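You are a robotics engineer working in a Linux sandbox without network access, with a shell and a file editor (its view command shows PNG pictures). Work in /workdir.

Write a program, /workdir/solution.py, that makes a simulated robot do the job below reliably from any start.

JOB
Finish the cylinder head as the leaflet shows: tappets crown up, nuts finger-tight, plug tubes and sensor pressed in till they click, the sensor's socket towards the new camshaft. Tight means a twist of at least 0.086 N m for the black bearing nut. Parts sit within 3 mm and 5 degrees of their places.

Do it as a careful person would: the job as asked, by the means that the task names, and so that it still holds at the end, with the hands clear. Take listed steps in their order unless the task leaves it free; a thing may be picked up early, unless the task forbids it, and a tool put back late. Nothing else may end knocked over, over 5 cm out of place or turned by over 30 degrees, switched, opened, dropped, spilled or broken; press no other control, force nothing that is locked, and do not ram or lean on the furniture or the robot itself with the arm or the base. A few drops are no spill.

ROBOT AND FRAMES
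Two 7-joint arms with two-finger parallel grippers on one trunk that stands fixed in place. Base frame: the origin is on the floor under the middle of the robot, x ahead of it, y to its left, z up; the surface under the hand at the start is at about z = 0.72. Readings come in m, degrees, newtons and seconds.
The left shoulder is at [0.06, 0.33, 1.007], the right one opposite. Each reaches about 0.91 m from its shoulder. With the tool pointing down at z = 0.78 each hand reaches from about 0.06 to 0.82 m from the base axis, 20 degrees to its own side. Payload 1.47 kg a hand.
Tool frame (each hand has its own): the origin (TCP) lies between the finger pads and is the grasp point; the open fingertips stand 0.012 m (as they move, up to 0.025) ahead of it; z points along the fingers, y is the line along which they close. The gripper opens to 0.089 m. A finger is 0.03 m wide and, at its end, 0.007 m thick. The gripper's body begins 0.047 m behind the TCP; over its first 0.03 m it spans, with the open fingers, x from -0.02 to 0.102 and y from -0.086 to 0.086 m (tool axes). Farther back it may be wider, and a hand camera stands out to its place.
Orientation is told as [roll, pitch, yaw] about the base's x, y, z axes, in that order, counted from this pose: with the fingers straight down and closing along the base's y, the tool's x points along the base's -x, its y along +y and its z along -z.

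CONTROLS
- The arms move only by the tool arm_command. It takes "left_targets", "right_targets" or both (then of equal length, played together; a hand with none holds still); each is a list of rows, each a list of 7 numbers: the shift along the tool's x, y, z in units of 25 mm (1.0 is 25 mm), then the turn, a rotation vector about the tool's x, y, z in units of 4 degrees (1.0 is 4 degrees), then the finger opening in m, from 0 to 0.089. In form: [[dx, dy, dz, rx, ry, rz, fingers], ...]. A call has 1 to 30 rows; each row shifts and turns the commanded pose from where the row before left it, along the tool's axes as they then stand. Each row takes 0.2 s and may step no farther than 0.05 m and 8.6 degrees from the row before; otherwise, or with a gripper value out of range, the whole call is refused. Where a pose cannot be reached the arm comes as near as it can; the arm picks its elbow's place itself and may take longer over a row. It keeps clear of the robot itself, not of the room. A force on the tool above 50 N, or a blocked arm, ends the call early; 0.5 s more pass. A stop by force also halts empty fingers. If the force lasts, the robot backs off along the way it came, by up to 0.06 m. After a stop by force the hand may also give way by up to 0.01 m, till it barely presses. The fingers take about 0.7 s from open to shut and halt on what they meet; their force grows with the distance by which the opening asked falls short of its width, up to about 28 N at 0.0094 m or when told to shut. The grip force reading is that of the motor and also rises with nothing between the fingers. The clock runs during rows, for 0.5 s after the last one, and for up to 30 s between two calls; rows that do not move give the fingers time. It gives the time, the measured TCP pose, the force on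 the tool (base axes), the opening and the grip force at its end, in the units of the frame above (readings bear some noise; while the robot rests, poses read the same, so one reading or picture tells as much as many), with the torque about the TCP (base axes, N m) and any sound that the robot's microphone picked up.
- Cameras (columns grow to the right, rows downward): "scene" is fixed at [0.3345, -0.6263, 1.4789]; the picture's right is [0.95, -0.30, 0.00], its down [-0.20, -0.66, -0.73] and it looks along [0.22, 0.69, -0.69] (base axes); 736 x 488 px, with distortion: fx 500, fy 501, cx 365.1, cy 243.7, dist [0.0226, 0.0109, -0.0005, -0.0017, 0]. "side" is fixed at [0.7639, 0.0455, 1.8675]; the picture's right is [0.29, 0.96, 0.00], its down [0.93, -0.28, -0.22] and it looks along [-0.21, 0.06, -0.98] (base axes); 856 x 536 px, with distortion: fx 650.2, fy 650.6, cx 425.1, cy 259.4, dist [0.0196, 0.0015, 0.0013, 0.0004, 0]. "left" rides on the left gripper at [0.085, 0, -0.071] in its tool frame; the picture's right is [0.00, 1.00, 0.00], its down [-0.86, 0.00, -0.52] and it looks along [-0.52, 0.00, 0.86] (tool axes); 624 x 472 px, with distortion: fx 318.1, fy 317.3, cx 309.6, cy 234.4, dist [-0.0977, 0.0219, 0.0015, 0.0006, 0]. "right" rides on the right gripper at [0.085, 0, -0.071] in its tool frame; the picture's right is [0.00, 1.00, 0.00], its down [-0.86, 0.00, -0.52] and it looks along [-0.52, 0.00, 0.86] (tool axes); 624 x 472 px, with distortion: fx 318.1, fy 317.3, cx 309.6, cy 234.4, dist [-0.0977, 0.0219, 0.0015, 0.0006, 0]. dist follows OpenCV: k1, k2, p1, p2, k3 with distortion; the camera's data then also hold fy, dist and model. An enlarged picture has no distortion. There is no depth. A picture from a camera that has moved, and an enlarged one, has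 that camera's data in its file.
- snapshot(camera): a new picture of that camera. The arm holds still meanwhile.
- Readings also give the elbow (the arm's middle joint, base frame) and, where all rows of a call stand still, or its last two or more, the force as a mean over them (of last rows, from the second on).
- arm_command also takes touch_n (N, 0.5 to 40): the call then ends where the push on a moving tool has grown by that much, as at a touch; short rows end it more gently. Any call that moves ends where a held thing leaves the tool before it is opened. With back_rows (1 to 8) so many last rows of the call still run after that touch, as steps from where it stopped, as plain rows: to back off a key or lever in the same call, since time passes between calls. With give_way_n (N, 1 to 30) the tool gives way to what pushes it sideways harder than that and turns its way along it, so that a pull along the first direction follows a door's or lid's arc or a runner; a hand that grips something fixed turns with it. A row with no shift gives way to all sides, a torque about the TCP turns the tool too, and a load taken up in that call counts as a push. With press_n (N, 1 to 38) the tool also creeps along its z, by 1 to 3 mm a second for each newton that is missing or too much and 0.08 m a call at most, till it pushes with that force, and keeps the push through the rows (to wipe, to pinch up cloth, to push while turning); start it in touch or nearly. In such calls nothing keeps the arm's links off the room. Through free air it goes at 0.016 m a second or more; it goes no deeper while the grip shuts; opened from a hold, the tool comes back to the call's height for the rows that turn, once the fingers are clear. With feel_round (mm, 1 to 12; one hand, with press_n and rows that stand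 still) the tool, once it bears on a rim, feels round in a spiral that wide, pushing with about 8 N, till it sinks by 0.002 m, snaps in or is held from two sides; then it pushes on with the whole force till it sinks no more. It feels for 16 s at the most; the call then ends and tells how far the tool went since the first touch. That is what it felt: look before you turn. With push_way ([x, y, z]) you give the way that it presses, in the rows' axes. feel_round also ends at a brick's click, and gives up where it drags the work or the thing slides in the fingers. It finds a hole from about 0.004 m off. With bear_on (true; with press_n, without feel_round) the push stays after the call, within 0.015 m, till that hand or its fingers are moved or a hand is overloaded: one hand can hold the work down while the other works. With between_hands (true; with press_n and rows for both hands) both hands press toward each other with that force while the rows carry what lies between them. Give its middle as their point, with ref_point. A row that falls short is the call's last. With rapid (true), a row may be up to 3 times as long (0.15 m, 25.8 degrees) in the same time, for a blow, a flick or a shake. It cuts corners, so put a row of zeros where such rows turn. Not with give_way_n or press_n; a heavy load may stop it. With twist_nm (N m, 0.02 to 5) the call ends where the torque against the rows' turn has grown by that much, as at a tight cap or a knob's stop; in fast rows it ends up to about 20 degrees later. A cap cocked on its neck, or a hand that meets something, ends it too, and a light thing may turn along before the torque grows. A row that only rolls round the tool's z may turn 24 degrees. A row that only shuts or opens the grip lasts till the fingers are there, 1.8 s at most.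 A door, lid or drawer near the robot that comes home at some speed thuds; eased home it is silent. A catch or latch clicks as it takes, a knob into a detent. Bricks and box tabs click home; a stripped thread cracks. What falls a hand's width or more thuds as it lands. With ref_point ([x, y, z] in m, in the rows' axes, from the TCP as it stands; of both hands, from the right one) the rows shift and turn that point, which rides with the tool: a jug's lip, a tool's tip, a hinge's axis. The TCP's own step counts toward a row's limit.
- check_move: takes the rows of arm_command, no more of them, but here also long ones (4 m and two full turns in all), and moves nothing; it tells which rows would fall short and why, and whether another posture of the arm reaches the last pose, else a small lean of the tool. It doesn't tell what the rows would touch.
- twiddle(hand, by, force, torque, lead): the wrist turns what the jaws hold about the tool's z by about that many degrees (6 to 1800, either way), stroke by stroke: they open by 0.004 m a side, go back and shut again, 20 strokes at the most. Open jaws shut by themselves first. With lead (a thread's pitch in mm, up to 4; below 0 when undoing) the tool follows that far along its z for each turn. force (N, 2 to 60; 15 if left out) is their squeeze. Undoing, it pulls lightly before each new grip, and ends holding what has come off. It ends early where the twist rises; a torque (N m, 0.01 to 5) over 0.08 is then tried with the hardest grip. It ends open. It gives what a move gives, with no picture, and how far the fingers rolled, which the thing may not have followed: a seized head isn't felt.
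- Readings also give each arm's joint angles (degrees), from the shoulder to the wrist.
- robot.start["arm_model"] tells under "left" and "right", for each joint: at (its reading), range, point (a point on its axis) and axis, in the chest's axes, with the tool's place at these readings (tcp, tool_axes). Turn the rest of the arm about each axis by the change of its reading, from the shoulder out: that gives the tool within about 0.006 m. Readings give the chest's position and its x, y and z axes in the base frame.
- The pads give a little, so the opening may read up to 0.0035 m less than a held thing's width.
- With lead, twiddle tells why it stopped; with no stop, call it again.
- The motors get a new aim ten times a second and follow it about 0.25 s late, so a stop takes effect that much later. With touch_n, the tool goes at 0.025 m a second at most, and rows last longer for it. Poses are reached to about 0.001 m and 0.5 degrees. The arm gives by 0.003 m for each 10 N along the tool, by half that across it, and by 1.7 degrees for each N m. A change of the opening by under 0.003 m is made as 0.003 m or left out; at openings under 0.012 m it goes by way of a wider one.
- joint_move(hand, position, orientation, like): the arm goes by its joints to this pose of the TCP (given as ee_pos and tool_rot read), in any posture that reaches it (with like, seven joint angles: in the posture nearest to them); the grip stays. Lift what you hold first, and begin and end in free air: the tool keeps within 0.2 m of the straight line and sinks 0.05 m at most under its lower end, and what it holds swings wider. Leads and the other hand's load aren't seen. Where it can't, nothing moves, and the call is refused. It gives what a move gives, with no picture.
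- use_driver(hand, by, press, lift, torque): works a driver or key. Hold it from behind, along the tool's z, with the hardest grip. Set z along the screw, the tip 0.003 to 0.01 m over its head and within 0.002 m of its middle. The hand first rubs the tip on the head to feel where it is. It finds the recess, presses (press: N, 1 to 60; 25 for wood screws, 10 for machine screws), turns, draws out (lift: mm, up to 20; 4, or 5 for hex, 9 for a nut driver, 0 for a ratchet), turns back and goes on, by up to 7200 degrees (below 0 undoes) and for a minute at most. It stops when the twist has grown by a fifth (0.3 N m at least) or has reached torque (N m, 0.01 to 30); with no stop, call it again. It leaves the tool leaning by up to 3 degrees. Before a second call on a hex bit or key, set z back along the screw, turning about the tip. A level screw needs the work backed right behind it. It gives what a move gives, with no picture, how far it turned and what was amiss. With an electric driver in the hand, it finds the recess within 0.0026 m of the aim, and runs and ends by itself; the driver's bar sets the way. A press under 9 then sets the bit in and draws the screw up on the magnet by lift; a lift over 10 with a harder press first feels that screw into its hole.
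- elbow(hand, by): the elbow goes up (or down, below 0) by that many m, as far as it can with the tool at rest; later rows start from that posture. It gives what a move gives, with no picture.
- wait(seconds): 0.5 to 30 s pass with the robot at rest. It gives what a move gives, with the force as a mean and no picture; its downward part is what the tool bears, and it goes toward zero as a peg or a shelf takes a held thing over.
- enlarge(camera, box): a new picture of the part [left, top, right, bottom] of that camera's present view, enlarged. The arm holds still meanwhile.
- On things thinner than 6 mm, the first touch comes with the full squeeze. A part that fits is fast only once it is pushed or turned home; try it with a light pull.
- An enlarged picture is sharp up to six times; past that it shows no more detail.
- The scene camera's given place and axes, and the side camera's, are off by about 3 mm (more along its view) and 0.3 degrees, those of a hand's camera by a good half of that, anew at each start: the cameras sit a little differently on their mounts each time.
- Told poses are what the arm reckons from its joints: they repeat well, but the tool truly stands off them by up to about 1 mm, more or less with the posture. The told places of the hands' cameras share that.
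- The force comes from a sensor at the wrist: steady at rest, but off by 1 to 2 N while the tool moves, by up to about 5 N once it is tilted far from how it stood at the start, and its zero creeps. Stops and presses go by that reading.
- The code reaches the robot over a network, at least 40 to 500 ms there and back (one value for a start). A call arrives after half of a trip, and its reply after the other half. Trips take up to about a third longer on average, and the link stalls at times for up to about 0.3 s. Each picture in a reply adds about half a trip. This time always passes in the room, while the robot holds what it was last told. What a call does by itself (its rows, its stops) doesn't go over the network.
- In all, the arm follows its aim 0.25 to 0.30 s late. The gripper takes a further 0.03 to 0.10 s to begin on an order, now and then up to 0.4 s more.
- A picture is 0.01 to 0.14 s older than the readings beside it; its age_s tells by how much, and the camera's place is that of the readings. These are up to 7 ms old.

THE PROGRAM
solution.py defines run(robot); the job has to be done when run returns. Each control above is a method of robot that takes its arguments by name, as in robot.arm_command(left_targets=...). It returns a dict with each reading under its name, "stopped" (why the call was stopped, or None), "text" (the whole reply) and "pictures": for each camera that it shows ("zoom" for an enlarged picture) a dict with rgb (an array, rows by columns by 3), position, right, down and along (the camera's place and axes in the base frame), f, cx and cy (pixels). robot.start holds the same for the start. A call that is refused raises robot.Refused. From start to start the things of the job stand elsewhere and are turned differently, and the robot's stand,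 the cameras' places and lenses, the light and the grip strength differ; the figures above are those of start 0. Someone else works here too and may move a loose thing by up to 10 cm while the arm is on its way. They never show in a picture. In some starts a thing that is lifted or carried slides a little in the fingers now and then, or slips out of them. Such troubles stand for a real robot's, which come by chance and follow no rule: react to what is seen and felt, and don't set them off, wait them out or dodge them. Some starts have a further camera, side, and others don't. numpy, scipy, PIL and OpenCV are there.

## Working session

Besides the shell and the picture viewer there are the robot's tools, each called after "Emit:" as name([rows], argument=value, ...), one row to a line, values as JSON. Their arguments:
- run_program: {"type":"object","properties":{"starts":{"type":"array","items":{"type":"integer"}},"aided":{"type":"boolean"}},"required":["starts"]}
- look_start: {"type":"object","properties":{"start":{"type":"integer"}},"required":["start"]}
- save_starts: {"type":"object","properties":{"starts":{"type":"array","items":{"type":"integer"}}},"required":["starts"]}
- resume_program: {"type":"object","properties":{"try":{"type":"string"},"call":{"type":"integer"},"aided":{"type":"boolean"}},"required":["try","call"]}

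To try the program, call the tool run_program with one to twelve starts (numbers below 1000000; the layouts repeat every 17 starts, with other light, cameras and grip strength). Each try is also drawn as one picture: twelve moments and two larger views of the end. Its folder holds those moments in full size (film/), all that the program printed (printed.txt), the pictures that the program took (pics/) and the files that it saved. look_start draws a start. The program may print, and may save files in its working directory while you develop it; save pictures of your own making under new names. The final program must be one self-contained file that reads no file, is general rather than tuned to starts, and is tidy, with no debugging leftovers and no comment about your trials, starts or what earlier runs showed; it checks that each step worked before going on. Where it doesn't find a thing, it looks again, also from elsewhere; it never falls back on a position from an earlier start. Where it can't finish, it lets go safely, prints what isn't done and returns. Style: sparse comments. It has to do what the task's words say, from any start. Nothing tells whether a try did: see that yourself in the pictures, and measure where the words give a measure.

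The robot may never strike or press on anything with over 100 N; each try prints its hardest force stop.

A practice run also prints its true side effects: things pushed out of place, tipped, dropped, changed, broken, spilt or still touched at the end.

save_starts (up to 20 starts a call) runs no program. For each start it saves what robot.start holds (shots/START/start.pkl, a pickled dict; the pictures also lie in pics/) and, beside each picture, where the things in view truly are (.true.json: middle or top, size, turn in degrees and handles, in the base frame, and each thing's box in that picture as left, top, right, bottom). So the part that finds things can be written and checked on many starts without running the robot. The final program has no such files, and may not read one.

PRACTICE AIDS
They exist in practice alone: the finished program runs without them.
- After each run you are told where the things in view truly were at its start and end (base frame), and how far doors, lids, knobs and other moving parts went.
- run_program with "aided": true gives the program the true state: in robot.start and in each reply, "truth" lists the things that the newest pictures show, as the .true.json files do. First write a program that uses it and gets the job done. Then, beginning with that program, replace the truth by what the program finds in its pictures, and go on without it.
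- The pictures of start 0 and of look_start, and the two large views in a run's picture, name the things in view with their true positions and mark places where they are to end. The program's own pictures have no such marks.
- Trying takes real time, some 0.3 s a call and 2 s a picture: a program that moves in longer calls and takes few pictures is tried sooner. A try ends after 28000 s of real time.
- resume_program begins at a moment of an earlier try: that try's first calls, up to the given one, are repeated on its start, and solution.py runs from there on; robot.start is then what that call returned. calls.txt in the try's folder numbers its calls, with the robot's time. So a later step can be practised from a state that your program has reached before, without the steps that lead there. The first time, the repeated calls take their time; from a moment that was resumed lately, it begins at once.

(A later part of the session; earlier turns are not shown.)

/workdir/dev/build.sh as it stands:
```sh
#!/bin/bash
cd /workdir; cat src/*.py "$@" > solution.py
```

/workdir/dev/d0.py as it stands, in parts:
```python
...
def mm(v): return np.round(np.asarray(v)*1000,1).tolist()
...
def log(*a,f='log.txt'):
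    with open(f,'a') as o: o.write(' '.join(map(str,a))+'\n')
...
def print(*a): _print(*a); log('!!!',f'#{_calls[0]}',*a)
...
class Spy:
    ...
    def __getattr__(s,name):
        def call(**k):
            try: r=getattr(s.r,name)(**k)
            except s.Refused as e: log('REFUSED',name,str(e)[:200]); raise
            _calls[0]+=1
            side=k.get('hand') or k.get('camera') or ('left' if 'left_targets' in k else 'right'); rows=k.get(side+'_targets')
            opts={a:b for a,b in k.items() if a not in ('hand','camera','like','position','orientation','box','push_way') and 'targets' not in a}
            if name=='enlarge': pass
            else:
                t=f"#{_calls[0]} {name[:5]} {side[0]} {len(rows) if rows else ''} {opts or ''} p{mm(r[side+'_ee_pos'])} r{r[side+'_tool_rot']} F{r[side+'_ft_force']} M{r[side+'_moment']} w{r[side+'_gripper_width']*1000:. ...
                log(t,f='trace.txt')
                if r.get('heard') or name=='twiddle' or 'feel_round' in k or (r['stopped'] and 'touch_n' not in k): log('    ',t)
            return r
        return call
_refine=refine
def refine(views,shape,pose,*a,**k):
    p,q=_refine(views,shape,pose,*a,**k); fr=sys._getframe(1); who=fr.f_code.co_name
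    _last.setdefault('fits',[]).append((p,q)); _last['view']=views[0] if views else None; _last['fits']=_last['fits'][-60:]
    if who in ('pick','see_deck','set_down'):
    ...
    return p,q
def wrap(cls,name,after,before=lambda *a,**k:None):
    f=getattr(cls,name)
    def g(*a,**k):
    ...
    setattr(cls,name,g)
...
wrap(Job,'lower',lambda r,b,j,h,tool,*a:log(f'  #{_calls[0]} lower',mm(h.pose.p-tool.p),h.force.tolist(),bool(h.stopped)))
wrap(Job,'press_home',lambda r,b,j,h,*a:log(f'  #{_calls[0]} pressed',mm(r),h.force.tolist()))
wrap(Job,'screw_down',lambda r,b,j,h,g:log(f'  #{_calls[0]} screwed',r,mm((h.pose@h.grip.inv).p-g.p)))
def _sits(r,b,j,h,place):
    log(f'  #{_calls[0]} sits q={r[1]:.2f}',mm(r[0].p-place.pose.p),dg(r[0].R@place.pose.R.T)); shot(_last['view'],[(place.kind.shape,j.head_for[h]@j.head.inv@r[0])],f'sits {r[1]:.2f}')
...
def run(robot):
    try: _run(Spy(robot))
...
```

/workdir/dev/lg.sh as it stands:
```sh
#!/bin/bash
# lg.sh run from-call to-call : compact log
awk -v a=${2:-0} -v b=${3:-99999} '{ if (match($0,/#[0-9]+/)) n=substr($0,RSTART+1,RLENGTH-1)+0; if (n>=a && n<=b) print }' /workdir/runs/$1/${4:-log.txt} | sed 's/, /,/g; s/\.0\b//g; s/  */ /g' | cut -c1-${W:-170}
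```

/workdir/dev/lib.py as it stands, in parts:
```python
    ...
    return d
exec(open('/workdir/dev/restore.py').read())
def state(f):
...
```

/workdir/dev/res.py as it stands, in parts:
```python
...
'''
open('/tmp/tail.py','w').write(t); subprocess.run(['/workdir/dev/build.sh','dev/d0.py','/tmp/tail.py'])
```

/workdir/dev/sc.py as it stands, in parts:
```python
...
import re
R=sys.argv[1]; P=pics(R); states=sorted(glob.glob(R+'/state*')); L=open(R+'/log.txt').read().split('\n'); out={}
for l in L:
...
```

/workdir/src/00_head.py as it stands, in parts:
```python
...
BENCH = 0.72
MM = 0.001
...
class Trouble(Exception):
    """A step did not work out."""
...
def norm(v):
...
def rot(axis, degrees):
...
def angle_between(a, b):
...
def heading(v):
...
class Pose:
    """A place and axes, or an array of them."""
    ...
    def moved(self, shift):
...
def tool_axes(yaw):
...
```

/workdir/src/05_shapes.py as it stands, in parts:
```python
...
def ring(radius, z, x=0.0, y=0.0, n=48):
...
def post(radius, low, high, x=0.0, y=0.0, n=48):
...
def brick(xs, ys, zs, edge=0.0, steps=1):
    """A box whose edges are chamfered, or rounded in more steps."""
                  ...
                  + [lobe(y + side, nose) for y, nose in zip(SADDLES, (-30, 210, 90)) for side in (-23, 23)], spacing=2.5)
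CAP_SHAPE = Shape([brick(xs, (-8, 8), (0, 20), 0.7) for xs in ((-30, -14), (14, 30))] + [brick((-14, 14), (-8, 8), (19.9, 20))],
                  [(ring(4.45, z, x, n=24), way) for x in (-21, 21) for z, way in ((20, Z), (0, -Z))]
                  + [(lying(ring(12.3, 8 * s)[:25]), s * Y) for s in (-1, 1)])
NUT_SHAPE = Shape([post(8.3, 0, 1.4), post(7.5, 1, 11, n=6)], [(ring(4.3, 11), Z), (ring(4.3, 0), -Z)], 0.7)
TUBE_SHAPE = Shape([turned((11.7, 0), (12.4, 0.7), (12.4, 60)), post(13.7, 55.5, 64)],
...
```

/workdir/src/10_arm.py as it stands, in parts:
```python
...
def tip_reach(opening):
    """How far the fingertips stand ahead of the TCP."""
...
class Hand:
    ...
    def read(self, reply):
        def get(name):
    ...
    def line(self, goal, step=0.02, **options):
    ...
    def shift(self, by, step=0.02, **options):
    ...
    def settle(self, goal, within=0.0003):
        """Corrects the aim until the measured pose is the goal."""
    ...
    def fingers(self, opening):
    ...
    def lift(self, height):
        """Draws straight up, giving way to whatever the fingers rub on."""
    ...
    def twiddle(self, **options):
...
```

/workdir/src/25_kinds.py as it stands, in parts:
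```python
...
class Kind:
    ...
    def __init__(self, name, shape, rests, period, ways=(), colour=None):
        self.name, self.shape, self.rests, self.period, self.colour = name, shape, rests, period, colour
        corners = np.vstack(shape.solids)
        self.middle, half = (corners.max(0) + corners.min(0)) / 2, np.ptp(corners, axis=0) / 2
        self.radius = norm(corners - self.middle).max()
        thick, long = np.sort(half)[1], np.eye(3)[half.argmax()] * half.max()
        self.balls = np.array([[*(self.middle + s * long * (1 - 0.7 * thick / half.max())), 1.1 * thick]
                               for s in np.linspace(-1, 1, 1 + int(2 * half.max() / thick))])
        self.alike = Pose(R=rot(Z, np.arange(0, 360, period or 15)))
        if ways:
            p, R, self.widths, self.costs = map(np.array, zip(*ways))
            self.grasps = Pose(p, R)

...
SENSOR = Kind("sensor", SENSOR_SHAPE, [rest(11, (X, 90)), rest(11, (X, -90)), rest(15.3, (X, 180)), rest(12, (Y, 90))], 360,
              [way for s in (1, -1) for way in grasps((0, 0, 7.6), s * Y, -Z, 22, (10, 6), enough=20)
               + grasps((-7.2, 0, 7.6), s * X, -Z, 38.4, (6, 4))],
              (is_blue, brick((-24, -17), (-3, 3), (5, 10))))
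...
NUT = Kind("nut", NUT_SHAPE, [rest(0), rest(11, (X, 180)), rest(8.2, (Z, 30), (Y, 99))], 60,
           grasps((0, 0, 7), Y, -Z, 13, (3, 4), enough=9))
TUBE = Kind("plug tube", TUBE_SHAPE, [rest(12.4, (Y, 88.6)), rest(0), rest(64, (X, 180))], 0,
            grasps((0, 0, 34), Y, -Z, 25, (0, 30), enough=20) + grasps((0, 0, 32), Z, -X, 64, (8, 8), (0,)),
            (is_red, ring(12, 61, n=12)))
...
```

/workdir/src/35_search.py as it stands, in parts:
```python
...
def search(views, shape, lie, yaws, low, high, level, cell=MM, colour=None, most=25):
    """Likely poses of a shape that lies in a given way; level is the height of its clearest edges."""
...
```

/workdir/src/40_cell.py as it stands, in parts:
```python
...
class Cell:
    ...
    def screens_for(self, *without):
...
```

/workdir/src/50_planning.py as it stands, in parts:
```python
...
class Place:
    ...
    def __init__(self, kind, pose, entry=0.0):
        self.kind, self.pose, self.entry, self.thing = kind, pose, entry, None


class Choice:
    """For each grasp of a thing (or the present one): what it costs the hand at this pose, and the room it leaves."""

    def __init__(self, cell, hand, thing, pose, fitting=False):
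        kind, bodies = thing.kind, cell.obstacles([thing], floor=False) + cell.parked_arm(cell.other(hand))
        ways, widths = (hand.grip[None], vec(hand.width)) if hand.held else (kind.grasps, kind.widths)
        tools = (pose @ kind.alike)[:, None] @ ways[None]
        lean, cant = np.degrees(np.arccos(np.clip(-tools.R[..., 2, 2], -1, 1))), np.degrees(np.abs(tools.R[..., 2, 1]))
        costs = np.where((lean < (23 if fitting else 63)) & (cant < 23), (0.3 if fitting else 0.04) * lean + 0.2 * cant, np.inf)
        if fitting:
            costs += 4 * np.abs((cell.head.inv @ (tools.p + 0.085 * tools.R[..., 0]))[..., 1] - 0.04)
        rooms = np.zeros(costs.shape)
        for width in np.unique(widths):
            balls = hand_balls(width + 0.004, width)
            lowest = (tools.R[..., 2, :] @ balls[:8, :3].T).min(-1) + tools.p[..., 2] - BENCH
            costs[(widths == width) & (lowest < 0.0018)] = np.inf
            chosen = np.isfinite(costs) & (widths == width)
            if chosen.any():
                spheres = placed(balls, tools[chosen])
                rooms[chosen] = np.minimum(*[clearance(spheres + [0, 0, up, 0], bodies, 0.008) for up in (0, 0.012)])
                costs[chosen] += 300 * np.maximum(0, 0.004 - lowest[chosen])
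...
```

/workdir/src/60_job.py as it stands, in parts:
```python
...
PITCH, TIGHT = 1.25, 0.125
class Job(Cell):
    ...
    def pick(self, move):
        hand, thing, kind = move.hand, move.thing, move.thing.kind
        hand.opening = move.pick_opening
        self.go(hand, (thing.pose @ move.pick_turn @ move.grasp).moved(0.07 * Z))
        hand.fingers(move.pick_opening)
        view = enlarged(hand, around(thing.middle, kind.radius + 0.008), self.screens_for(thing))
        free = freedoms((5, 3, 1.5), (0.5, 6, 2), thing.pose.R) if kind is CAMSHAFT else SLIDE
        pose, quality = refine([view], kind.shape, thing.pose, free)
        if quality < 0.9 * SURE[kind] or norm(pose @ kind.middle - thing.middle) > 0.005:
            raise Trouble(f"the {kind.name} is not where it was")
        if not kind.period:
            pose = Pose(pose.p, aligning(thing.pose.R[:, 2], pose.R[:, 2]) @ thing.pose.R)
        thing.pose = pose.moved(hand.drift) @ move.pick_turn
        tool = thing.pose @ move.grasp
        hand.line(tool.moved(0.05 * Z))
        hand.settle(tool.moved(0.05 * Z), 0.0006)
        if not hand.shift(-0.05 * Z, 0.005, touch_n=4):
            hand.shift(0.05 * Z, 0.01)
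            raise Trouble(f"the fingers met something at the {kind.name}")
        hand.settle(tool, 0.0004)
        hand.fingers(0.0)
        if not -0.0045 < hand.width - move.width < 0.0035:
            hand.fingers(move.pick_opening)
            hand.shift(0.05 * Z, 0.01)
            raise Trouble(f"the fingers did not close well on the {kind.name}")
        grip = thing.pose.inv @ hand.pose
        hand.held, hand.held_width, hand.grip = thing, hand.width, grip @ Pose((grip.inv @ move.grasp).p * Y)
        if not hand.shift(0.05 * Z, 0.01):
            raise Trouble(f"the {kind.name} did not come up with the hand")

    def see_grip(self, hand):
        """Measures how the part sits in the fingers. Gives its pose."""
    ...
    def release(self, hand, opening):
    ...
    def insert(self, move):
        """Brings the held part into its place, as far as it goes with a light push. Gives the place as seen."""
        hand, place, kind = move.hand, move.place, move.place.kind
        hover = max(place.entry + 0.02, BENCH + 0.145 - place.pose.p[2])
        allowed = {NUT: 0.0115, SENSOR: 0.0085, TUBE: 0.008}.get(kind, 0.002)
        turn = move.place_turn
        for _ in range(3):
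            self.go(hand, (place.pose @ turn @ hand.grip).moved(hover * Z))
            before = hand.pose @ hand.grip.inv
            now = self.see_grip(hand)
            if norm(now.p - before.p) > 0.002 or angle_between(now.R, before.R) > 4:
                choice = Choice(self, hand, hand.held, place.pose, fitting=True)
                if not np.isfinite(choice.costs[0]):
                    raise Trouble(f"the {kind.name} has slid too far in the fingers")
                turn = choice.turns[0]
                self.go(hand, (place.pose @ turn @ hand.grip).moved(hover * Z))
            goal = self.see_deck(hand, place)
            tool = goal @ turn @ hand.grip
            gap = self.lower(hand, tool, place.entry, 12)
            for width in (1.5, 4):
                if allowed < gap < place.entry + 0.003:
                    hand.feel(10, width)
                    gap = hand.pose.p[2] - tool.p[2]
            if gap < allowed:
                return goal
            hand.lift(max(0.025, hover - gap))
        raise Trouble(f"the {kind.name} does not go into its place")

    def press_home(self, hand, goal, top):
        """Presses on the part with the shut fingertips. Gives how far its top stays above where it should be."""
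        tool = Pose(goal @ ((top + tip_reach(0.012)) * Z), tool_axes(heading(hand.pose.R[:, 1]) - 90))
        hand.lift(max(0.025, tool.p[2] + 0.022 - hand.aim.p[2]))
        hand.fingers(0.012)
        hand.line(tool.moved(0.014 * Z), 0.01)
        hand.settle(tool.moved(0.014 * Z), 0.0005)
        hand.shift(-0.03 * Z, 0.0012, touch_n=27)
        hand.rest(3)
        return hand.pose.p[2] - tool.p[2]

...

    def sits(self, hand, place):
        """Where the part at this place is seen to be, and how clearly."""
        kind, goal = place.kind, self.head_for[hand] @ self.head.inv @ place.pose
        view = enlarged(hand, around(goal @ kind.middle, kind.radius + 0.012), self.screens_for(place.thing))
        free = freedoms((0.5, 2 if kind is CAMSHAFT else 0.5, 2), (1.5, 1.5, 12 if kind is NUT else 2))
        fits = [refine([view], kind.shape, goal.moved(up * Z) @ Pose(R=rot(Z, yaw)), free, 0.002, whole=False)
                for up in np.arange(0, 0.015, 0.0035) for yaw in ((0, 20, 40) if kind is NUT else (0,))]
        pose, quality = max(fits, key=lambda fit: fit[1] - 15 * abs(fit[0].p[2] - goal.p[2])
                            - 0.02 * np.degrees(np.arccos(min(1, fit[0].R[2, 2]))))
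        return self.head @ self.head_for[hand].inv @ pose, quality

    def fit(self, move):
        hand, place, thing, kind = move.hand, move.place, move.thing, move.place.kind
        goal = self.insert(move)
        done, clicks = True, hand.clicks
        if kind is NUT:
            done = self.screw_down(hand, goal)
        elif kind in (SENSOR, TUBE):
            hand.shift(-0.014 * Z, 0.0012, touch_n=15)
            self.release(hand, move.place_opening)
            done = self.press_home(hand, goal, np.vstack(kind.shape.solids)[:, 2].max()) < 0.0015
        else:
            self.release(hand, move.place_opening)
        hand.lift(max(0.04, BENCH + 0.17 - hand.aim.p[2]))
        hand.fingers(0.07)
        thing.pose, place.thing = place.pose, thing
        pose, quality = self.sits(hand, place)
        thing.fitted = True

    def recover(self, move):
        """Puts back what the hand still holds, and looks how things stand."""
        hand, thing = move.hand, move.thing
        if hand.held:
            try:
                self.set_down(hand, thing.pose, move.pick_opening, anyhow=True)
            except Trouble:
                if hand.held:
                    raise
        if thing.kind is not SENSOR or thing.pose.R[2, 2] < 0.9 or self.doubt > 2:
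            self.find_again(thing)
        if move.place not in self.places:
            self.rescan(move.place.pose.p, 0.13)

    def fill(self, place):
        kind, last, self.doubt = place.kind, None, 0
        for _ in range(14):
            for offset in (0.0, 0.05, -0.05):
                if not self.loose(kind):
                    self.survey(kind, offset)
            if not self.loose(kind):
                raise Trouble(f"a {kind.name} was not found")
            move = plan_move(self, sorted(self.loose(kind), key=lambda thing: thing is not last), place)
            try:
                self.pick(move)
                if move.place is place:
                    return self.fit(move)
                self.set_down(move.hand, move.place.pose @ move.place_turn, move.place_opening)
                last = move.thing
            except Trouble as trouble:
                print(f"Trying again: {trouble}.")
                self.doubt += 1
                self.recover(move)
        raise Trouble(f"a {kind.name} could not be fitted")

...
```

```bash
cd /workdir; cat > dev/ed.py <<'E'
def sub(f,a,b,n=1):
    f='/workdir/'+f; s=open(f).read(); assert s.count(a)==n,(f,a[:60],s.count(a)); open(f,'w').write(s.replace(a,b))
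def cut(f,a,b,new):
    f='/workdir/'+f; s=open(f).read(); i=s.index(a); k=s.index(b,i) if b else len(s); open(f,'w').write(s[:i]+new+s[k:])
H,S,A,RM,K,V,SE,C,P,J,D=['src/'+n+'.py' for n in '00_head 05_shapes 10_arm 20_room 25_kinds 30_view 35_search 40_cell 50_planning 60_job'.split()]+['dev/d0.py']
E
cat > /tmp/e.py <<'E'
import sys; sys.path.insert(0,'/workdir/dev'); from ed import *
sub(S,"[brick(xs, (-8, 8), (0, 20), 0.7) for xs in ((-30, -14), (14, 30))] + [brick((-14, 14), (-8, 8), (19.9, 20))]",
 "[brick(xs, (-8.05, 8.05), (0, 20.1), 0.7) for xs in ((-30.25, -14.1), (14.1, 30.25))]\n                  + [brick((-14.1, 14.1), (-8.05, 8.05), (20, 20.1))]")
sub(S,"[(ring(4.45, z, x, n=24), way) for x in (-21, 21) for z, way in ((20, Z), (0, -Z))]","[(ring(4.5, z, x, n=24), way) for x in (-21.1, 21.1) for z, way in ((20.1, Z), (0, -Z))]")
sub(S,"[post(8.3, 0, 1.4), post(7.5, 1, 11, n=6)], [(ring(4.3, 11), Z), (ring(4.3, 0), -Z)]","[post(8.4, 0, 1.4), post(7.58, 1, 11.1, n=6)], [(ring(4.35, 11.1), Z), (ring(4.35, 0), -Z)]")
sub(P,'''        rooms = np.zeros(costs.shape)
''','''        if fitting and kind is NUT:
            costs[(lean > 4) | (norm(ways.p[:, :2]) > 0.0015)] = np.inf
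        rooms = np.zeros(costs.shape)
''')
sub(J,'''        pose, quality = refine([view], kind.shape, thing.pose, free)
''','''        fits = [refine([view], kind.shape, thing.pose @ Pose(R=rot(Z, yaw)), free) for yaw in kind.doubtful_yaws]
        pose, quality = max(fits, key=lambda fit: fit[1])
''')
sub(K,'''        if ways:
''','''        self.doubtful_yaws = (0, -20, 20) if period == 60 else (0,)
        if ways:
''')
sub(J,'''{NUT: 0.0115, SENSOR''','''{NUT: 0.0092, SENSOR''')
sub(J,'''            before = hand.pose @ hand.grip.inv
            now = self.see_grip(hand)
            if norm(now.p - before.p) > 0.002 or angle_between(now.R, before.R) > 4:
''','''            before = hand.pose @ hand.grip.inv
            now = self.see_grip(hand)
            if norm(now.p - before.p) > 0.0015 or angle_between(now.R, before.R) > 3:
''')
cut(J,"    def press_home","    def sits",'''    def press_home(self, hand, pose, kind, force):
        """Presses on the part's top with the fingertips."""
        top = np.vstack(kind.shape.solids)[:, 2].max() + tip_reach(0.012)
        above = Pose(pose @ ((top + 0.012) * Z), tool_axes(heading(hand.pose.R[:, 1]) - 90))
        if hand.aim.p[2] < above.p[2] + 0.008:
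            hand.lift(max(0.025, above.p[2] + 0.01 - hand.aim.p[2]))
        hand.fingers(0.012)
        hand.line(above, 0.01, touch_n=8)
        hand.settle(above, 0.0005)
        hand.shift(-0.036 * Z, 0.0012, touch_n=force)

    def screw_down(self, hand, height):
        """Runs the nut down its stud from that height and tightens it. False if it did not end tight on the cap."""
        seated, tight = hand.pose.p[2] - height, 0
        for _ in range(9):
            turns = (hand.pose.p[2] - seated + 0.003) / MM / PITCH
            if turns < 0.3:
                break
            hand.twiddle(by=float(min(1800, 360 * turns)), force=15, torque=TIGHT, lead=PITCH)
            if hand.stopped and "twist" not in hand.stopped:
                break
            if hand.stopped and hand.pose.p[2] - seated > 0.003:
                hand.twiddle(by=-360, force=25, lead=-PITCH)
            tight = tight + 1 if "twist" in str(hand.stopped) else 0
            if tight == 2:
                return True
        return False

    def screw_again(self, hand, nut):
        """Takes hold of a nut that sits on its stud."""
        tool = Pose(nut.p + (tip_reach(0.013) + 0.004) * Z, tool_axes(heading(hand.pose.R[:, 1]) - 90))
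        hand.fingers(0.024)
        hand.line(tool.moved(0.02 * Z), 0.01)
        hand.settle(tool.moved(0.02 * Z))
        hand.shift(-0.02 * Z, 0.003, touch_n=4)

''')
sub(J,"for yaw in ((0, 20, 40) if kind is NUT else (0,))]","for yaw in kind.doubtful_yaws]")
cut(J,"    def fit(","    def recover",'''    def fit(self, move):
        hand, place, thing, kind = move.hand, move.place, move.thing, move.place.kind
        clicks, snaps = hand.clicks, kind in (SENSOR, TUBE)
        goal = self.insert(move)
        if snaps:
            hand.shift(-0.014 * Z, 0.0012, touch_n=15)
        if kind is NUT:
            thing.pose, hand.held = hand.pose @ hand.grip.inv, None
        else:
            self.release(hand, move.place_opening)
        for attempt in range(3):
            height, fast = max(0, thing.pose.p[2] - goal.p[2]), True
            if kind is NUT:
                if attempt:
                    self.screw_again(hand, goal.moved(height * Z))
                fast = self.screw_down(hand, height)
            elif snaps:
                self.press_home(hand, goal.moved(height * Z), kind, 27 + 5 * attempt)
                fast = hand.clicks > clicks or attempt == 2
            elif attempt:
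                self.press_home(hand, goal.moved(height * Z), kind, 10)
            hand.lift(max(0.04, BENCH + 0.17 - hand.aim.p[2]))
            hand.fingers(0.07)
            thing.pose, quality = self.sits(hand, place, thing)
            if quality < 0.3:
                raise Trouble(f"the {kind.name} is not seen at its place")
            if fast and place.holds(thing.pose):
                thing.pose, thing.fitted, place.thing = place.pose, True, thing
                return
        raise Trouble(f"the {kind.name} does not sit right")

''')
sub(J,"def sits(self, hand, place):","def sits(self, hand, place, thing):")
sub(J,"self.screens_for(place.thing))","self.screens_for(thing))")
sub(P,'''        self.kind, self.pose, self.entry, self.thing = kind, pose, entry, None
''','''        self.kind, self.pose, self.entry, self.thing = kind, pose, entry, None

    def holds(self, pose):
        turn = np.degrees(np.arccos(min(1, pose.R[2, 2]))) if self.kind.period < 180 else angle_between(pose.R, self.pose.R)
        return norm(pose.p - self.pose.p) < 0.003 and turn < 4.5
''')
sub(D,"wrap(Job,'press_home',lambda r,b,j,h,*a:log(f'  #{_calls[0]} pressed',mm(r),h.force.tolist()))","wrap(Job,'press_home',lambda r,b,j,h,*a:log(f'  #{_calls[0]} pressed',mm(h.pose.p[2]),h.force.tolist()))")
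sub(D,"lambda r,b,j,h,g:log(f'  #{_calls[0]} screwed',r,mm((h.pose@h.grip.inv).p-g.p)))","lambda r,b,j,h,g:log(f'  #{_calls[0]} screwed',r,mm(g),mm(b-h.pose.p[2])),lambda j,h,g:h.pose.p[2])")
sub(D,"def _sits(r,b,j,h,place):","def _sits(r,b,j,h,place,thing):")
sub(D,"                log(t,f='trace.txt')\n","                log(t,f='trace.txt')\n                if 'feel_round' in k or name=='twiddle': log(f'#{_calls[0]}',r['text'].replace('\\n',' | '),f='texts.txt')\n")
sub(D,"if r.get('heard') or name=='twiddle' or 'feel_round' in k or (r['stopped'] and 'touch_n' not in k): log('    ',t)","if r.get('heard') or 'feel_round' in k or (r['stopped'] and 'touch_n' not in k and 'the twist' not in r['stopped']): log('    ',t)")
E
python3 /tmp/e.py; cat > dev/sum.py <<'E'
# sum.py run... : one line per part + troubles
import sys,re,glob
for R in sys.argv[1:]:
  for d in sorted(glob.glob('/workdir/runs/'+R+'*')):
    L=open(d+'/log.txt').read().split('\n'); out=[]; cur=None
    for l in L:
        m=re.match(r'#(\d+) ([A-Z ]+) (\d+) (\w)\w+ cost (\S+)',l)
        if m: out.append(f" {m[3]}{m[4]}"+('v' if 'via' in l else ''))
        elif 'feel_round' in l: out.append('f')
        elif 'screwed False' in l: out.append('(loose)')
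        elif l.startswith('!!!') or l.startswith('REFUSED') or 'Error' in l or l.startswith('END'): out.append('\n   '+l[:150].replace('Trying again: ','')+'\n  ')
        elif 'thud' in l or 'crack' in l: out.append('[thud/crack '+l.split()[0]+']')
        elif ' sits ' in l:
            m=re.search(r'q=(\S+) (\[.*?\]) (\[.*?\])',l); p=eval(m[2]); r=eval(m[3])
            if float(m[1])<.42 or max(map(abs,p))>1.6 or max(map(abs,r[:2]))>2: out.append(f'<{l.split()[0]} q{m[1]} {p} {r[:2]}>'.replace(', ',','))
    print(d.split('/')[-1],''.join(out).rstrip())
E
dev/build.sh dev/d0.py; python3 -c "
import sys; sys.path.insert(0,'dev'); from lib import *"
```

```text
(no output)
```

Emit:
run_program(starts=[34,36,40,47])

```text
start 34: the program ran to its end; ended at 2624 s after 973 calls; force stops 0; side effects: none; picture: runs/025_start34/film.png
truly, at the start (base frame, m): bucket tappet middle [0.551, 0.371, 0.732], turned -92.0 degrees; bucket tappet middle [0.365, 0.243, 0.732], turned 175.0 degrees; bucket tappet middle [0.746, 0.244, 0.732], turned 95.0 degrees; bucket tappet middle [0.394, 0.46, 0.732], turned 145.0 degrees; bucket tappet middle [0.499, 0.54, 0.732], turned -16.0 degrees; bucket tappet middle [0.627, 0.373, 0.732], turned -67.0 degrees; inlet camshaft middle [0.427, 0.161, 0.75], turned -90.0 degrees; bearing cap middle [0.539, -0.276, 0.73], turned 63.0 degrees; bearing cap middle [0.635, -0.236, 0.73], turned -14.0 degrees; bearing cap middle [0.391, -0.237, 0.73], turned -176.0 degrees; black bearing nut middle [0.394, -0.154, 0.725], turned 113.0 degrees; black bearing nut middle [0.757, 0.013, 0.725], turned -6.0 degrees; plug tube middle [0.74, 0.352, 0.733], turned 116.0 degrees; black bearing nut middle [0.577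, -0.104, 0.725], turned 177.0 degrees; black bearing nut middle [0.724, -0.077, 0.725], turned -116.0 degrees; plug tube middle [0.851, 0.461, 0.733], turned -117.0 degrees
truly, at the end (base frame, m): bucket tappet middle [0.548, 0.171, 0.788], turned -93.0 degrees; bucket tappet middle [0.548, 0.043, 0.788], turned -116.0 degrees; bucket tappet middle [0.548, 0.253, 0.788], turned 20.0 degrees; bucket tappet middle [0.548, 0.206, 0.788], turned 23.0 degrees; bucket tappet middle [0.548, 0.089, 0.788], turned 47.0 degrees; bucket tappet middle [0.548, 0.125, 0.788], turned 111.0 degrees; inlet camshaft middle [0.548, 0.161, 0.815], turned -90.0 degrees; bearing cap middle [0.548, 0.148, 0.826], turned 90.0 degrees; bearing cap middle [0.548, 0.23, 0.826], turned 90.0 degrees; bearing cap middle [0.548, 0.066, 0.826], turned -90.0 degrees; black bearing nut middle [0.527, 0.148, 0.841], turned 4.0 degrees; black bearing nut middle [0.527, 0.23, 0.841], turned -165.0 degrees; plug tube middle [0.615, 0.066, 0.808], turned 74.0 degrees; black bearing nut middle [0.527, 0.066, 0.841], turned -45.0 degrees; black bearing nut middle [0.413, -0.034, 0.725], turned -29.0 degrees; plug tube middle [0.615, 0.148, 0.808], turned 141.0 degrees
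Trying again: the fingers did not close well on the tappet.
Trying again: the nut has slid too far in the fingers.
Trying again: no clear way for the left arm.
Trying again: no clear way for the left arm.

start 36: the program ran to its end; ended at 2595 s after 922 calls; force stops 0; side effects: none; picture: runs/025_start36/film.png
truly, at the start (base frame, m): bucket tappet middle [0.596, 0.249, 0.732], turned -104.0 degrees; bucket tappet middle [0.461, 0.203, 0.732], turned -53.0 degrees; bucket tappet middle [0.563, 0.195, 0.732], turned 166.0 degrees; bucket tappet middle [0.619, 0.341, 0.732], turned -136.0 degrees; bucket tappet middle [0.804, 0.302, 0.732], turned -17.0 degrees; bucket tappet middle [0.477, 0.118, 0.732], turned 0.0 degrees; inlet camshaft middle [0.809, -0.03, 0.74], turned 88.0 degrees; bearing cap middle [0.636, -0.293, 0.73], turned -154.0 degrees; bearing cap middle [0.526, -0.338, 0.73], turned 101.0 degrees; bearing cap middle [0.719, -0.449, 0.73], turned -142.0 degrees; black bearing nut middle [0.567, -0.389, 0.725], turned -13.0 degrees; black bearing nut middle [0.478, -0.204, 0.725], turned -14.0 degrees; plug tube middle [0.433, 0.093, 0.733], turned 133.0 degrees; black bearing nut middle [0.493, -0.436, 0.725], turned -80.0 degrees; black bearing nut middle [0.75, -0.386, 0.725], turned 150.0 degrees; plug tube middle [0.773, 0.174, 0.733], turned 54.0 degrees
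truly, at the end (base frame, m): bucket tappet middle [0.598, -0.03, 0.788], turned -88.0 degrees; bucket tappet middle [0.598, -0.157, 0.788], turned 79.0 degrees; bucket tappet middle [0.598, 0.007, 0.788], turned -80.0 degrees; bucket tappet middle [0.598, -0.075, 0.788], turned 104.0 degrees; bucket tappet middle [0.598, 0.053, 0.788], turned -11.0 degrees; bucket tappet middle [0.598, -0.111, 0.788], turned 64.0 degrees; inlet camshaft middle [0.809, -0.03, 0.74], turned 88.0 degrees; bearing cap middle [0.599, -0.134, 0.826], turned -90.0 degrees; bearing cap middle [0.599, -0.052, 0.826], turned -90.0 degrees; bearing cap middle [0.599, 0.03, 0.826], turned -90.0 degrees; black bearing nut middle [0.568, -0.39, 0.725], turned -14.0 degrees; black bearing nut middle [0.577, -0.134, 0.841], turned 132.0 degrees; plug tube middle [0.665, -0.052, 0.808], turned -94.0 degrees; black bearing nut middle [0.619, -0.052, 0.841], turned 74.0 degrees; black bearing nut middle [0.577, -0.052, 0.841], turned -84.0 degrees; plug tube middle [0.665, -0.134, 0.808], turned -82.0 degrees
Trying again: a tappet slipped out of the fingers.
Trying again: a tappet slipped out of the fingers.
Trying again: the nut has slid too far in the fingers.
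Trying again: the nut has slid too far in the fingers.
Trying again: the plug tube is not where it was.
Trying again: a plug tube slipped out of the fingers.

start 40: the program ran to its end; ended at 3219 s after 1108 calls; force stops 0; side effects: none; picture: runs/025_start40/film.png
truly, at the start (base frame, m): bucket tappet middle [0.736, 0.058, 0.732], turned -99.0 degrees; bucket tappet middle [0.468, 0.122, 0.732], turned 23.0 degrees; bucket tappet middle [0.774, 0.005, 0.732], turned 28.0 degrees; bucket tappet middle [0.538, 0.186, 0.732], turned -138.0 degrees; bucket tappet middle [0.391, 0.357, 0.732], turned 96.0 degrees; bucket tappet middle [0.606, 0.264, 0.732], turned -79.0 degrees; inlet camshaft middle [0.287, 0.008, 0.74], turned 87.0 degrees; bearing cap middle [0.47, -0.346, 0.73], turned -88.0 degrees; bearing cap middle [0.607, -0.329, 0.73], turned 10.0 degrees; bearing cap middle [0.603, -0.47, 0.73], turned -62.0 degrees; black bearing nut middle [0.382, -0.201, 0.725], turned 173.0 degrees; black bearing nut middle [0.543, -0.526, 0.725], turned 2.0 degrees; plug tube middle [0.639, -0.066, 0.733], turned -119.0 degrees; black bearing nut middle [0.504, -0.503, 0.725], turned 153.0 degrees; black bearing nut middle [0.513, -0.409, 0.725], turned 0.0 degrees; plug tube middle [0.369, 0.12, 0.733], turned 32.0 degrees
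truly, at the end (base frame, m): bucket tappet middle [0.448, -0.043, 0.788], turned -129.0 degrees; bucket tappet middle [0.448, -0.207, 0.788], turned 84.0 degrees; bucket tappet middle [0.448, 0.003, 0.788], turned -34.0 degrees; bucket tappet middle [0.448, -0.161, 0.788], turned -5.0 degrees; bucket tappet middle [0.448, -0.125, 0.788], turned 95.0 degrees; bucket tappet middle [0.448, -0.079, 0.788], turned -60.0 degrees; inlet camshaft middle [0.287, 0.008, 0.74], turned 87.0 degrees; bearing cap middle [0.448, -0.184, 0.826], turned -90.0 degrees; bearing cap middle [0.448, -0.02, 0.826], turned 90.0 degrees; bearing cap middle [0.448, -0.103, 0.826], turned 90.0 degrees; black bearing nut middle [0.352, 0.036, 0.725], turned -30.0 degrees; black bearing nut middle [0.427, -0.184, 0.841], turned 136.0 degrees; plug tube middle [0.62, -0.073, 0.733], turned 171.0 degrees; black bearing nut middle [0.469, -0.184, 0.841], turned -43.0 degrees; black bearing nut middle [0.427, -0.102, 0.841], turned -164.0 degrees; plug tube middle [0.515, -0.184, 0.808], turned 16.0 degrees
Trying again: a tappet slipped out of the fingers.
Trying again: a sensor slipped out of the fingers.
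Trying again: the camshaft is not where it was.
Trying again: the nut has slid too far in the fingers.
Trying again: no clear way for the right arm.
Trying again: no clear way for the right arm.
Trying again: no clear way for the right arm.
Trying again: no clear way for the right arm.
Trying again: no clear way for the right arm.
Trying again: no clear way for the right arm.
Trying again: no clear way for the right arm.
Trying again: no clear way for the right arm.
Trying again: no clear way for the right arm.
Trying again: no clear way for the right arm.
Trying again: no clear way for the right arm.
Trying again: no clear way for the right arm.
Trying again: a plug tube slipped out of the fingers.
Trying again: the plug tube is not where it was.

start 47: the program ran to its end; ended at 66 s after 34 calls; force stops 0; side effects: none; picture: runs/025_start47/film.png
truly, at the start (base frame, m): bucket tappet middle [0.546, 0.366, 0.732], turned -134.0 degrees; bucket tappet middle [0.477, 0.311, 0.732], turned -134.0 degrees; bucket tappet middle [0.631, 0.446, 0.732], turned -34.0 degrees; bucket tappet middle [0.56, 0.439, 0.732], turned -40.0 degrees; bucket tappet middle [0.44, 0.228, 0.732], turned 24.0 degrees; bucket tappet middle [0.397, 0.451, 0.732], turned -113.0 degrees; inlet camshaft middle [0.327, 0.182, 0.749], turned -91.0 degrees; bearing cap middle [0.643, -0.154, 0.73], turned -9.0 degrees; bearing cap middle [0.617, -0.299, 0.73], turned -167.0 degrees; bearing cap middle [0.36, -0.317, 0.73], turned -69.0 degrees; black bearing nut middle [0.436, -0.287, 0.725], turned 70.0 degrees; black bearing nut middle [0.392, -0.38, 0.725], turned -139.0 degrees; plug tube middle [0.41, 0.351, 0.733], turned -78.0 degrees; black bearing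 nut middle [0.426, -0.495, 0.725], turned 23.0 degrees; black bearing nut middle [0.44, -0.331, 0.725], turned 6.0 degrees; plug tube middle [0.723, 0.189, 0.733], turned 4.0 degrees
truly, at the end (base frame, m): bucket tappet middle [0.546, 0.366, 0.732], turned -134.0 degrees; bucket tappet middle [0.477, 0.311, 0.732], turned -134.0 degrees; bucket tappet middle [0.631, 0.446, 0.732], turned -34.0 degrees; bucket tappet middle [0.56, 0.439, 0.732], turned -40.0 degrees; bucket tappet middle [0.44, 0.228, 0.732], turned 24.0 degrees; bucket tappet middle [0.397, 0.451, 0.732], turned -113.0 degrees; inlet camshaft middle [0.327, 0.182, 0.749], turned -91.0 degrees; bearing cap middle [0.643, -0.154, 0.73], turned -9.0 degrees; bearing cap middle [0.617, -0.299, 0.73], turned -167.0 degrees; bearing cap middle [0.36, -0.317, 0.73], turned -69.0 degrees; black bearing nut middle [0.436, -0.287, 0.725], turned 70.0 degrees; black bearing nut middle [0.392, -0.38, 0.725], turned -139.0 degrees; plug tube middle [0.41, 0.351, 0.733], turned -78.0 degrees; black bearing nut middle [0.426, -0.495, 0.725], turned 23.0 degrees; black bearing nut middle [0.44, -0.331, 0.725], turned 6.0 degrees; plug tube middle [0.723, 0.189, 0.733], turned 4.0 degrees
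Stopped: no place to look from. Not done: all
```

```bash
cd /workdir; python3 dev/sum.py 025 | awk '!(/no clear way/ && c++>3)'
```

```text
025_start34  0r
   !!! #61 the fingers did not close well on the tappet.
   0r 1l 2l 3lf 4l 5l 6rv 6rf 7l<#347 q0.60 [-0.1,-0.1,0.9] [0.0,-2.2]> 8r 9r 10r 11r 12r 13r 14l 15rv 15l 16rv 16l
   !!! #667 the nut has slid too far in the fingers.
  
   !!! SKIP no way to bring a nut to its place
   17lv 17lv 17r 18lv
   !!! #782 no clear way for the left arm.
   18lv 18lv 18l 19lv
   !!! #898 no clear way for the left arm.
   19lv 19l
   END 973 T1753
025_start36  0r 1r 2l 3l 4l
   !!! #168 a tappet slipped out of the fingers.
   4l
   !!! #182 a tappet slipped out of the fingers.
   4lv 4lfff 5lv 5rv 5l 6rv 6r
   !!! SKIP no way to bring a camshaft to its place
   8r 9r 10r 11r(loose) 12r
   !!! #517 the nut has slid too far in the fingers.
   12r(loose) 13r
   !!! #579 the nut has slid too far in the fingers.
   13r 14r
   !!! SKIP no way to bring a nut to its place
  
   !!! SKIP no way to bring a nut to its place
   17lv
   !!! #666 the plug tube is not where it was.
   17lv 17lv 17r 18rv 18r 19lv 19l
   !!! #844 a plug tube slipped out of the fingers.
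   19lv 19lv 19l
   END 922 T1723
025_start40  0r 1r 2l 3lf 4l[thud/crack #173]
   !!! #173 a tappet slipped out of the fingers.
   4l 5l 6rv
   !!! #250 a sensor slipped out of the fingers.
  
   !!! SKIP no way to bring a sensor to its place
   7r
   !!! #260 the camshaft is not where it was.
  
   !!! SKIP no way to bring a camshaft to its place
   8r 9r 10rf 11rf 12r 13r 14l 15r 16lv 16l
   !!! #557 the nut has slid too far in the fingers.
  
   !!! SKIP no way to bring a nut to its place
   17lv 17l 18rv
   !!! #652 no clear way for the right arm.
   18lv 18l 19rv
   !!! #750 no clear way for the right arm.
   19rv
   19rv
   19rv
   19rv
   19rv
   19rv
   19rv
   19rv
   19rv
   19rv
   19rv
   !!! #1086 a plug tube slipped out of the fingers.
   19rv
   !!! #1099 the plug tube is not where it was.
  
   !!! SKIP no way to bring a plug tube to its place
  
   END 1108 T2300
025_start47 
   !!! #32 Stopped: no place to look from. Not done: all
  
   END 34 T30
```

```bash
cd /workdir; t(){ echo "-- $1"; W=200 dev/lg.sh 025_start$1 $2 $3 trace.txt | sed "s/ M\[[^]]*\]//; s/arm_c //"; }; t 36 165 168; t 36 179 182; t 36 841 844; t 40 170 173; t 40 247 250; t 40 1083 1086; t 34 57 61; grep -h "seen\|gone" runs/025_start{36,40}/log.txt | cut -c1-160 | sed 's/, /,/g' | head -24
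```

```text
-- 36
#165 l 1 p[560.6,191.6,811.9] r[0.2,0,70.7] F[0,0.6,0.6] w39.6 
#166 l 10 {'touch_n': 4} p[561.1,191.7,761.8] r[0.1,0,70.7] F[-0.1,0.6,0.8] w39.6 
#167 l 1 p[561.1,191.7,762.1] r[0.1,0,70.7] F[-0.3,0.6,0.7] w27.6 
#168 l 5 p[561.4,191.1,812.5] r[0.1,0,70.7] F[0,0.8,0.7] w0 the held thing left the tool
-- 36
#179 l 1 p[806.7,302.4,764.4] r[0.1,6.9,-179.3] F[-0.4,0.7,0.6] w39.9 
#180 l 1 p[806.9,302.7,764.8] r[0.1,6.9,-179.3] F[-0.1,0.7,1.4] w27.9 
#181 l 5 p[806.7,302.9,814.9] r[0.1,6.9,-179.3] F[0.3,0.6,0.3] w27.9 
#182 l 5 p[804.3,302.8,818.8] r[0.1,6.8,-179.3] F[-0.1,0.5,0.3] w0 the held thing left the tool
-- 36
#841 l 1 p[519.1,348.7,773.2] r[-0.1,-0.2,150.2] F[0.2,0.5,0.7] w37.2 
#842 l 1 p[519.2,348.6,773.3] r[-0.1,-0.2,150.2] F[0.3,0.5,0.8] w26.7 
#843 l 5 p[519.3,349.1,823.9] r[0.3,-0.2,150.2] F[0.3,0.6,0] w26.7 
#844 joint l p[643.8,190.1,878.7] r[0.6,-0.5,165.7] F[-0.8,-3.1,-0.2] w0 the held thing left the tool
-- 40
#170 l 1 p[738.6,59.2,763.7] r[-0.4,7.1,-150.2] F[0.6,-0.2,0.3] w27.5 
#171 l 5 p[738.1,58.5,813.4] r[-0.5,7.1,-150.2] F[0.1,0.1,-0.3] w27.5 
#172 l 5 p[692.1,78,929.3] r[-0.4,7.2,-150.2] F[0.2,0.3,0.7] w27.5 
#173 joint l p[674.8,60.9,934.3] r[-0.3,7.1,-159.6] F[-0.1,-0.5,1.8] w0 thud the held thing left the tool
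-- 40
#247 r 10 {'touch_n': 4} p[663.7,-261.5,747.5] r[-0.1,0.1,-174.1] F[-0.4,0.2,-0.4] w48.3 
#248 r 1 p[663.7,-261.6,747.9] r[-0.1,0.2,-174.1] F[-0.4,0.2,-0.5] w38.1 
#249 r 5 p[663.6,-261.5,797.7] r[-0.1,0.2,-174.1] F[-0.4,-0.1,-0.8] w38.1 
#250 joint r p[585.1,-451.3,808.3] r[-0.3,0.2,-155.4] F[-0.1,-0.8,-0.6] w0 the held thing left the tool
-- 40
#1083 r 1 p[652.1,-61.3,753.8] r[14.6,5.2,65.8] F[-1.7,1,0] w34.3 
#1084 r 1 p[652.2,-61.4,753.9] r[15.1,5.4,65.4] F[-1.7,0.8,-0.4] w34.3 
#1085 r 1 p[652.1,-61.5,753.7] r[15.1,5.4,65.4] F[-1.6,0.8,-0.4] w24.8 
#1086 r 5 p[653,-61,803.9] r[15,5.3,65.4] F[-1.4,0.2,0.1] w0 the held thing left the tool
-- 34
#57 r 2 p[360.7,244.9,811.6] r[0,0,151.5] F[0.2,-0.5,0.4] w40 
#58 r 10 {'touch_n': 4} p[360.8,244.8,761.7] r[0,0,151.5] F[0.2,-0.2,0] w40 
#59 r 1 p[360.7,244.7,761.8] r[0,0,151.5] F[0.1,-0.2,0.1] w0 
#60 r 1 p[360.7,244.7,761.8] r[0,0,151.5] F[0.1,-0.2,0.1] w40 
#61 r 5 p[360.7,244.6,811.8] r[-0.1,0,151.5] F[0.2,-0.2,0.3] w40 
  #44 seen {'camshaft': 1,'sensor': 1,'block': 1,'plug tube': 3,'tappet': 6,'bearing cap': 3,'nut': 6}
  #170 seen [('tappet',[599.7,189.1,734.0],0.0)]
  #184 seen [('tappet',[819.7,283.9,734.0],0.0)]
  #534 seen [('nut',[516.6,-289.2,725.4],-1.0)]
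  #597 seen [('nut',[567.9,-390.4,725.4],-1.0)]
  #668 seen [('g tube',[617.8,137.6,733.2],0.0)]
  #670 seen []
  #846 seen [('g tube',[645.5,241.2,733.2],0.0)]
  #47 seen {'camshaft': 1,'sensor': 1,'block': 1,'plug tube': 3,'tappet': 6,'bearing cap': 3,'nut': 6}
  #175 seen [('tappet',[682.7,61.4,732.0],1.0)]
  #252 seen [('sensor',[596.2,-431.8,731.0],0.0)]
  #254 seen []
  #262 seen [('mshaft',[285.6,7.4,740.6],1.0)]
  #574 seen [('nut',[352.7,35.1,725.4],-1.0)]
  #667 seen [('g tube',[640.1,-66.7,733.2],0.0)]
  #672 seen []
  #765 seen [('g tube',[640.1,-66.1,733.2],0.0)]
  #770 seen []
  #801 seen [('g tube',[641.1,-65.1,733.2],0.0)]
  #805 seen []
  #829 seen [('g tube',[641.8,-64.5,733.2],0.0)]
  #833 seen []
  #860 seen [('g tube',[641.8,-64.6,733.2],0.0)]
  #864 seen []
```

```bash
cd /workdir; W=140 dev/lg.sh 025_start47 26 34 trace.txt | sed "s/ M\[[^]]*\]//; s/arm_c //" | cut -c1-70; grep -B1 "slid too far" runs/025_start{34,36,40}/log.txt | grep grip | cut -c1-130; grep -h -A1 "screwed False" runs/025_start36/log.txt | cut -c1-120; rm -f /tmp/m.png; python3 dev/m.py /tmp/m.png 3 420 runs/025_start34/o0667.jpg runs/025_start36/o0517.jpg runs/025_start36/o0579.jpg runs/025_start40/o0557.jpg runs/025_start36/o0534.jpg runs/025_start36/o0170.jpg
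```

```text
#26 joint l p[497.1,95,936.9] r[0.2,16.8,105.2] F[0.1,-0.1,-0.1] w88.7
#28 joint l p[453.6,51.9,917.8] r[0.2,17.1,165] F[0,-0.1,0] w88.7 
#30 joint l p[518,72.2,938.1] r[-1.4,4,108.3] F[-0.2,0,0] w88.7 
#31 joint l p[555.5,79.5,967.4] r[0.2,17.1,45.1] F[-0.2,-0.1,-0.1] w88
#33 joint l p[492.8,308.9,1081.1] r[6,6.2,111.7] F[-0.1,0.2,-0.5] w88.
#34 joint l p[329.7,447.6,1130.2] r[0.1,0.1,-180] F[0.1,-0.2,0.1] w88.
runs/025_start34/log.txt-  #667 grip q=0.57 q0=0.57 max=0.59 tool: [-2.9, 0.2, 1.8] [0.0, -1.9, 0.0] w13.3
runs/025_start36/log.txt-  #517 grip q=0.73 q0=0.73 max=0.73 tool: [-1.8, -0.2, -1.2] [-0.0, -1.0, -0.0] w12.9
runs/025_start36/log.txt-  #579 grip q=0.65 q0=0.65 max=0.66 tool: [-2.5, -0.2, -0.8] [0.0, -1.0, 0.0] w12.9
runs/025_start40/log.txt-  #557 grip q=0.71 q0=0.71 max=0.72 tool: [-2.7, -0.2, -1.9] [-0.0, -0.9, -0.0] w12.7
  #488 screwed False 6.8 9.4
  #492 sits q=0.68 [0.5, 0.1, 0.2] [-0.1, 0.2, -10.5]
--
  #549 screwed False 5.4 8.5
  #553 sits q=0.75 [0.9, 0.4, 0.2] [0.2, 0.2, -11.4]
```

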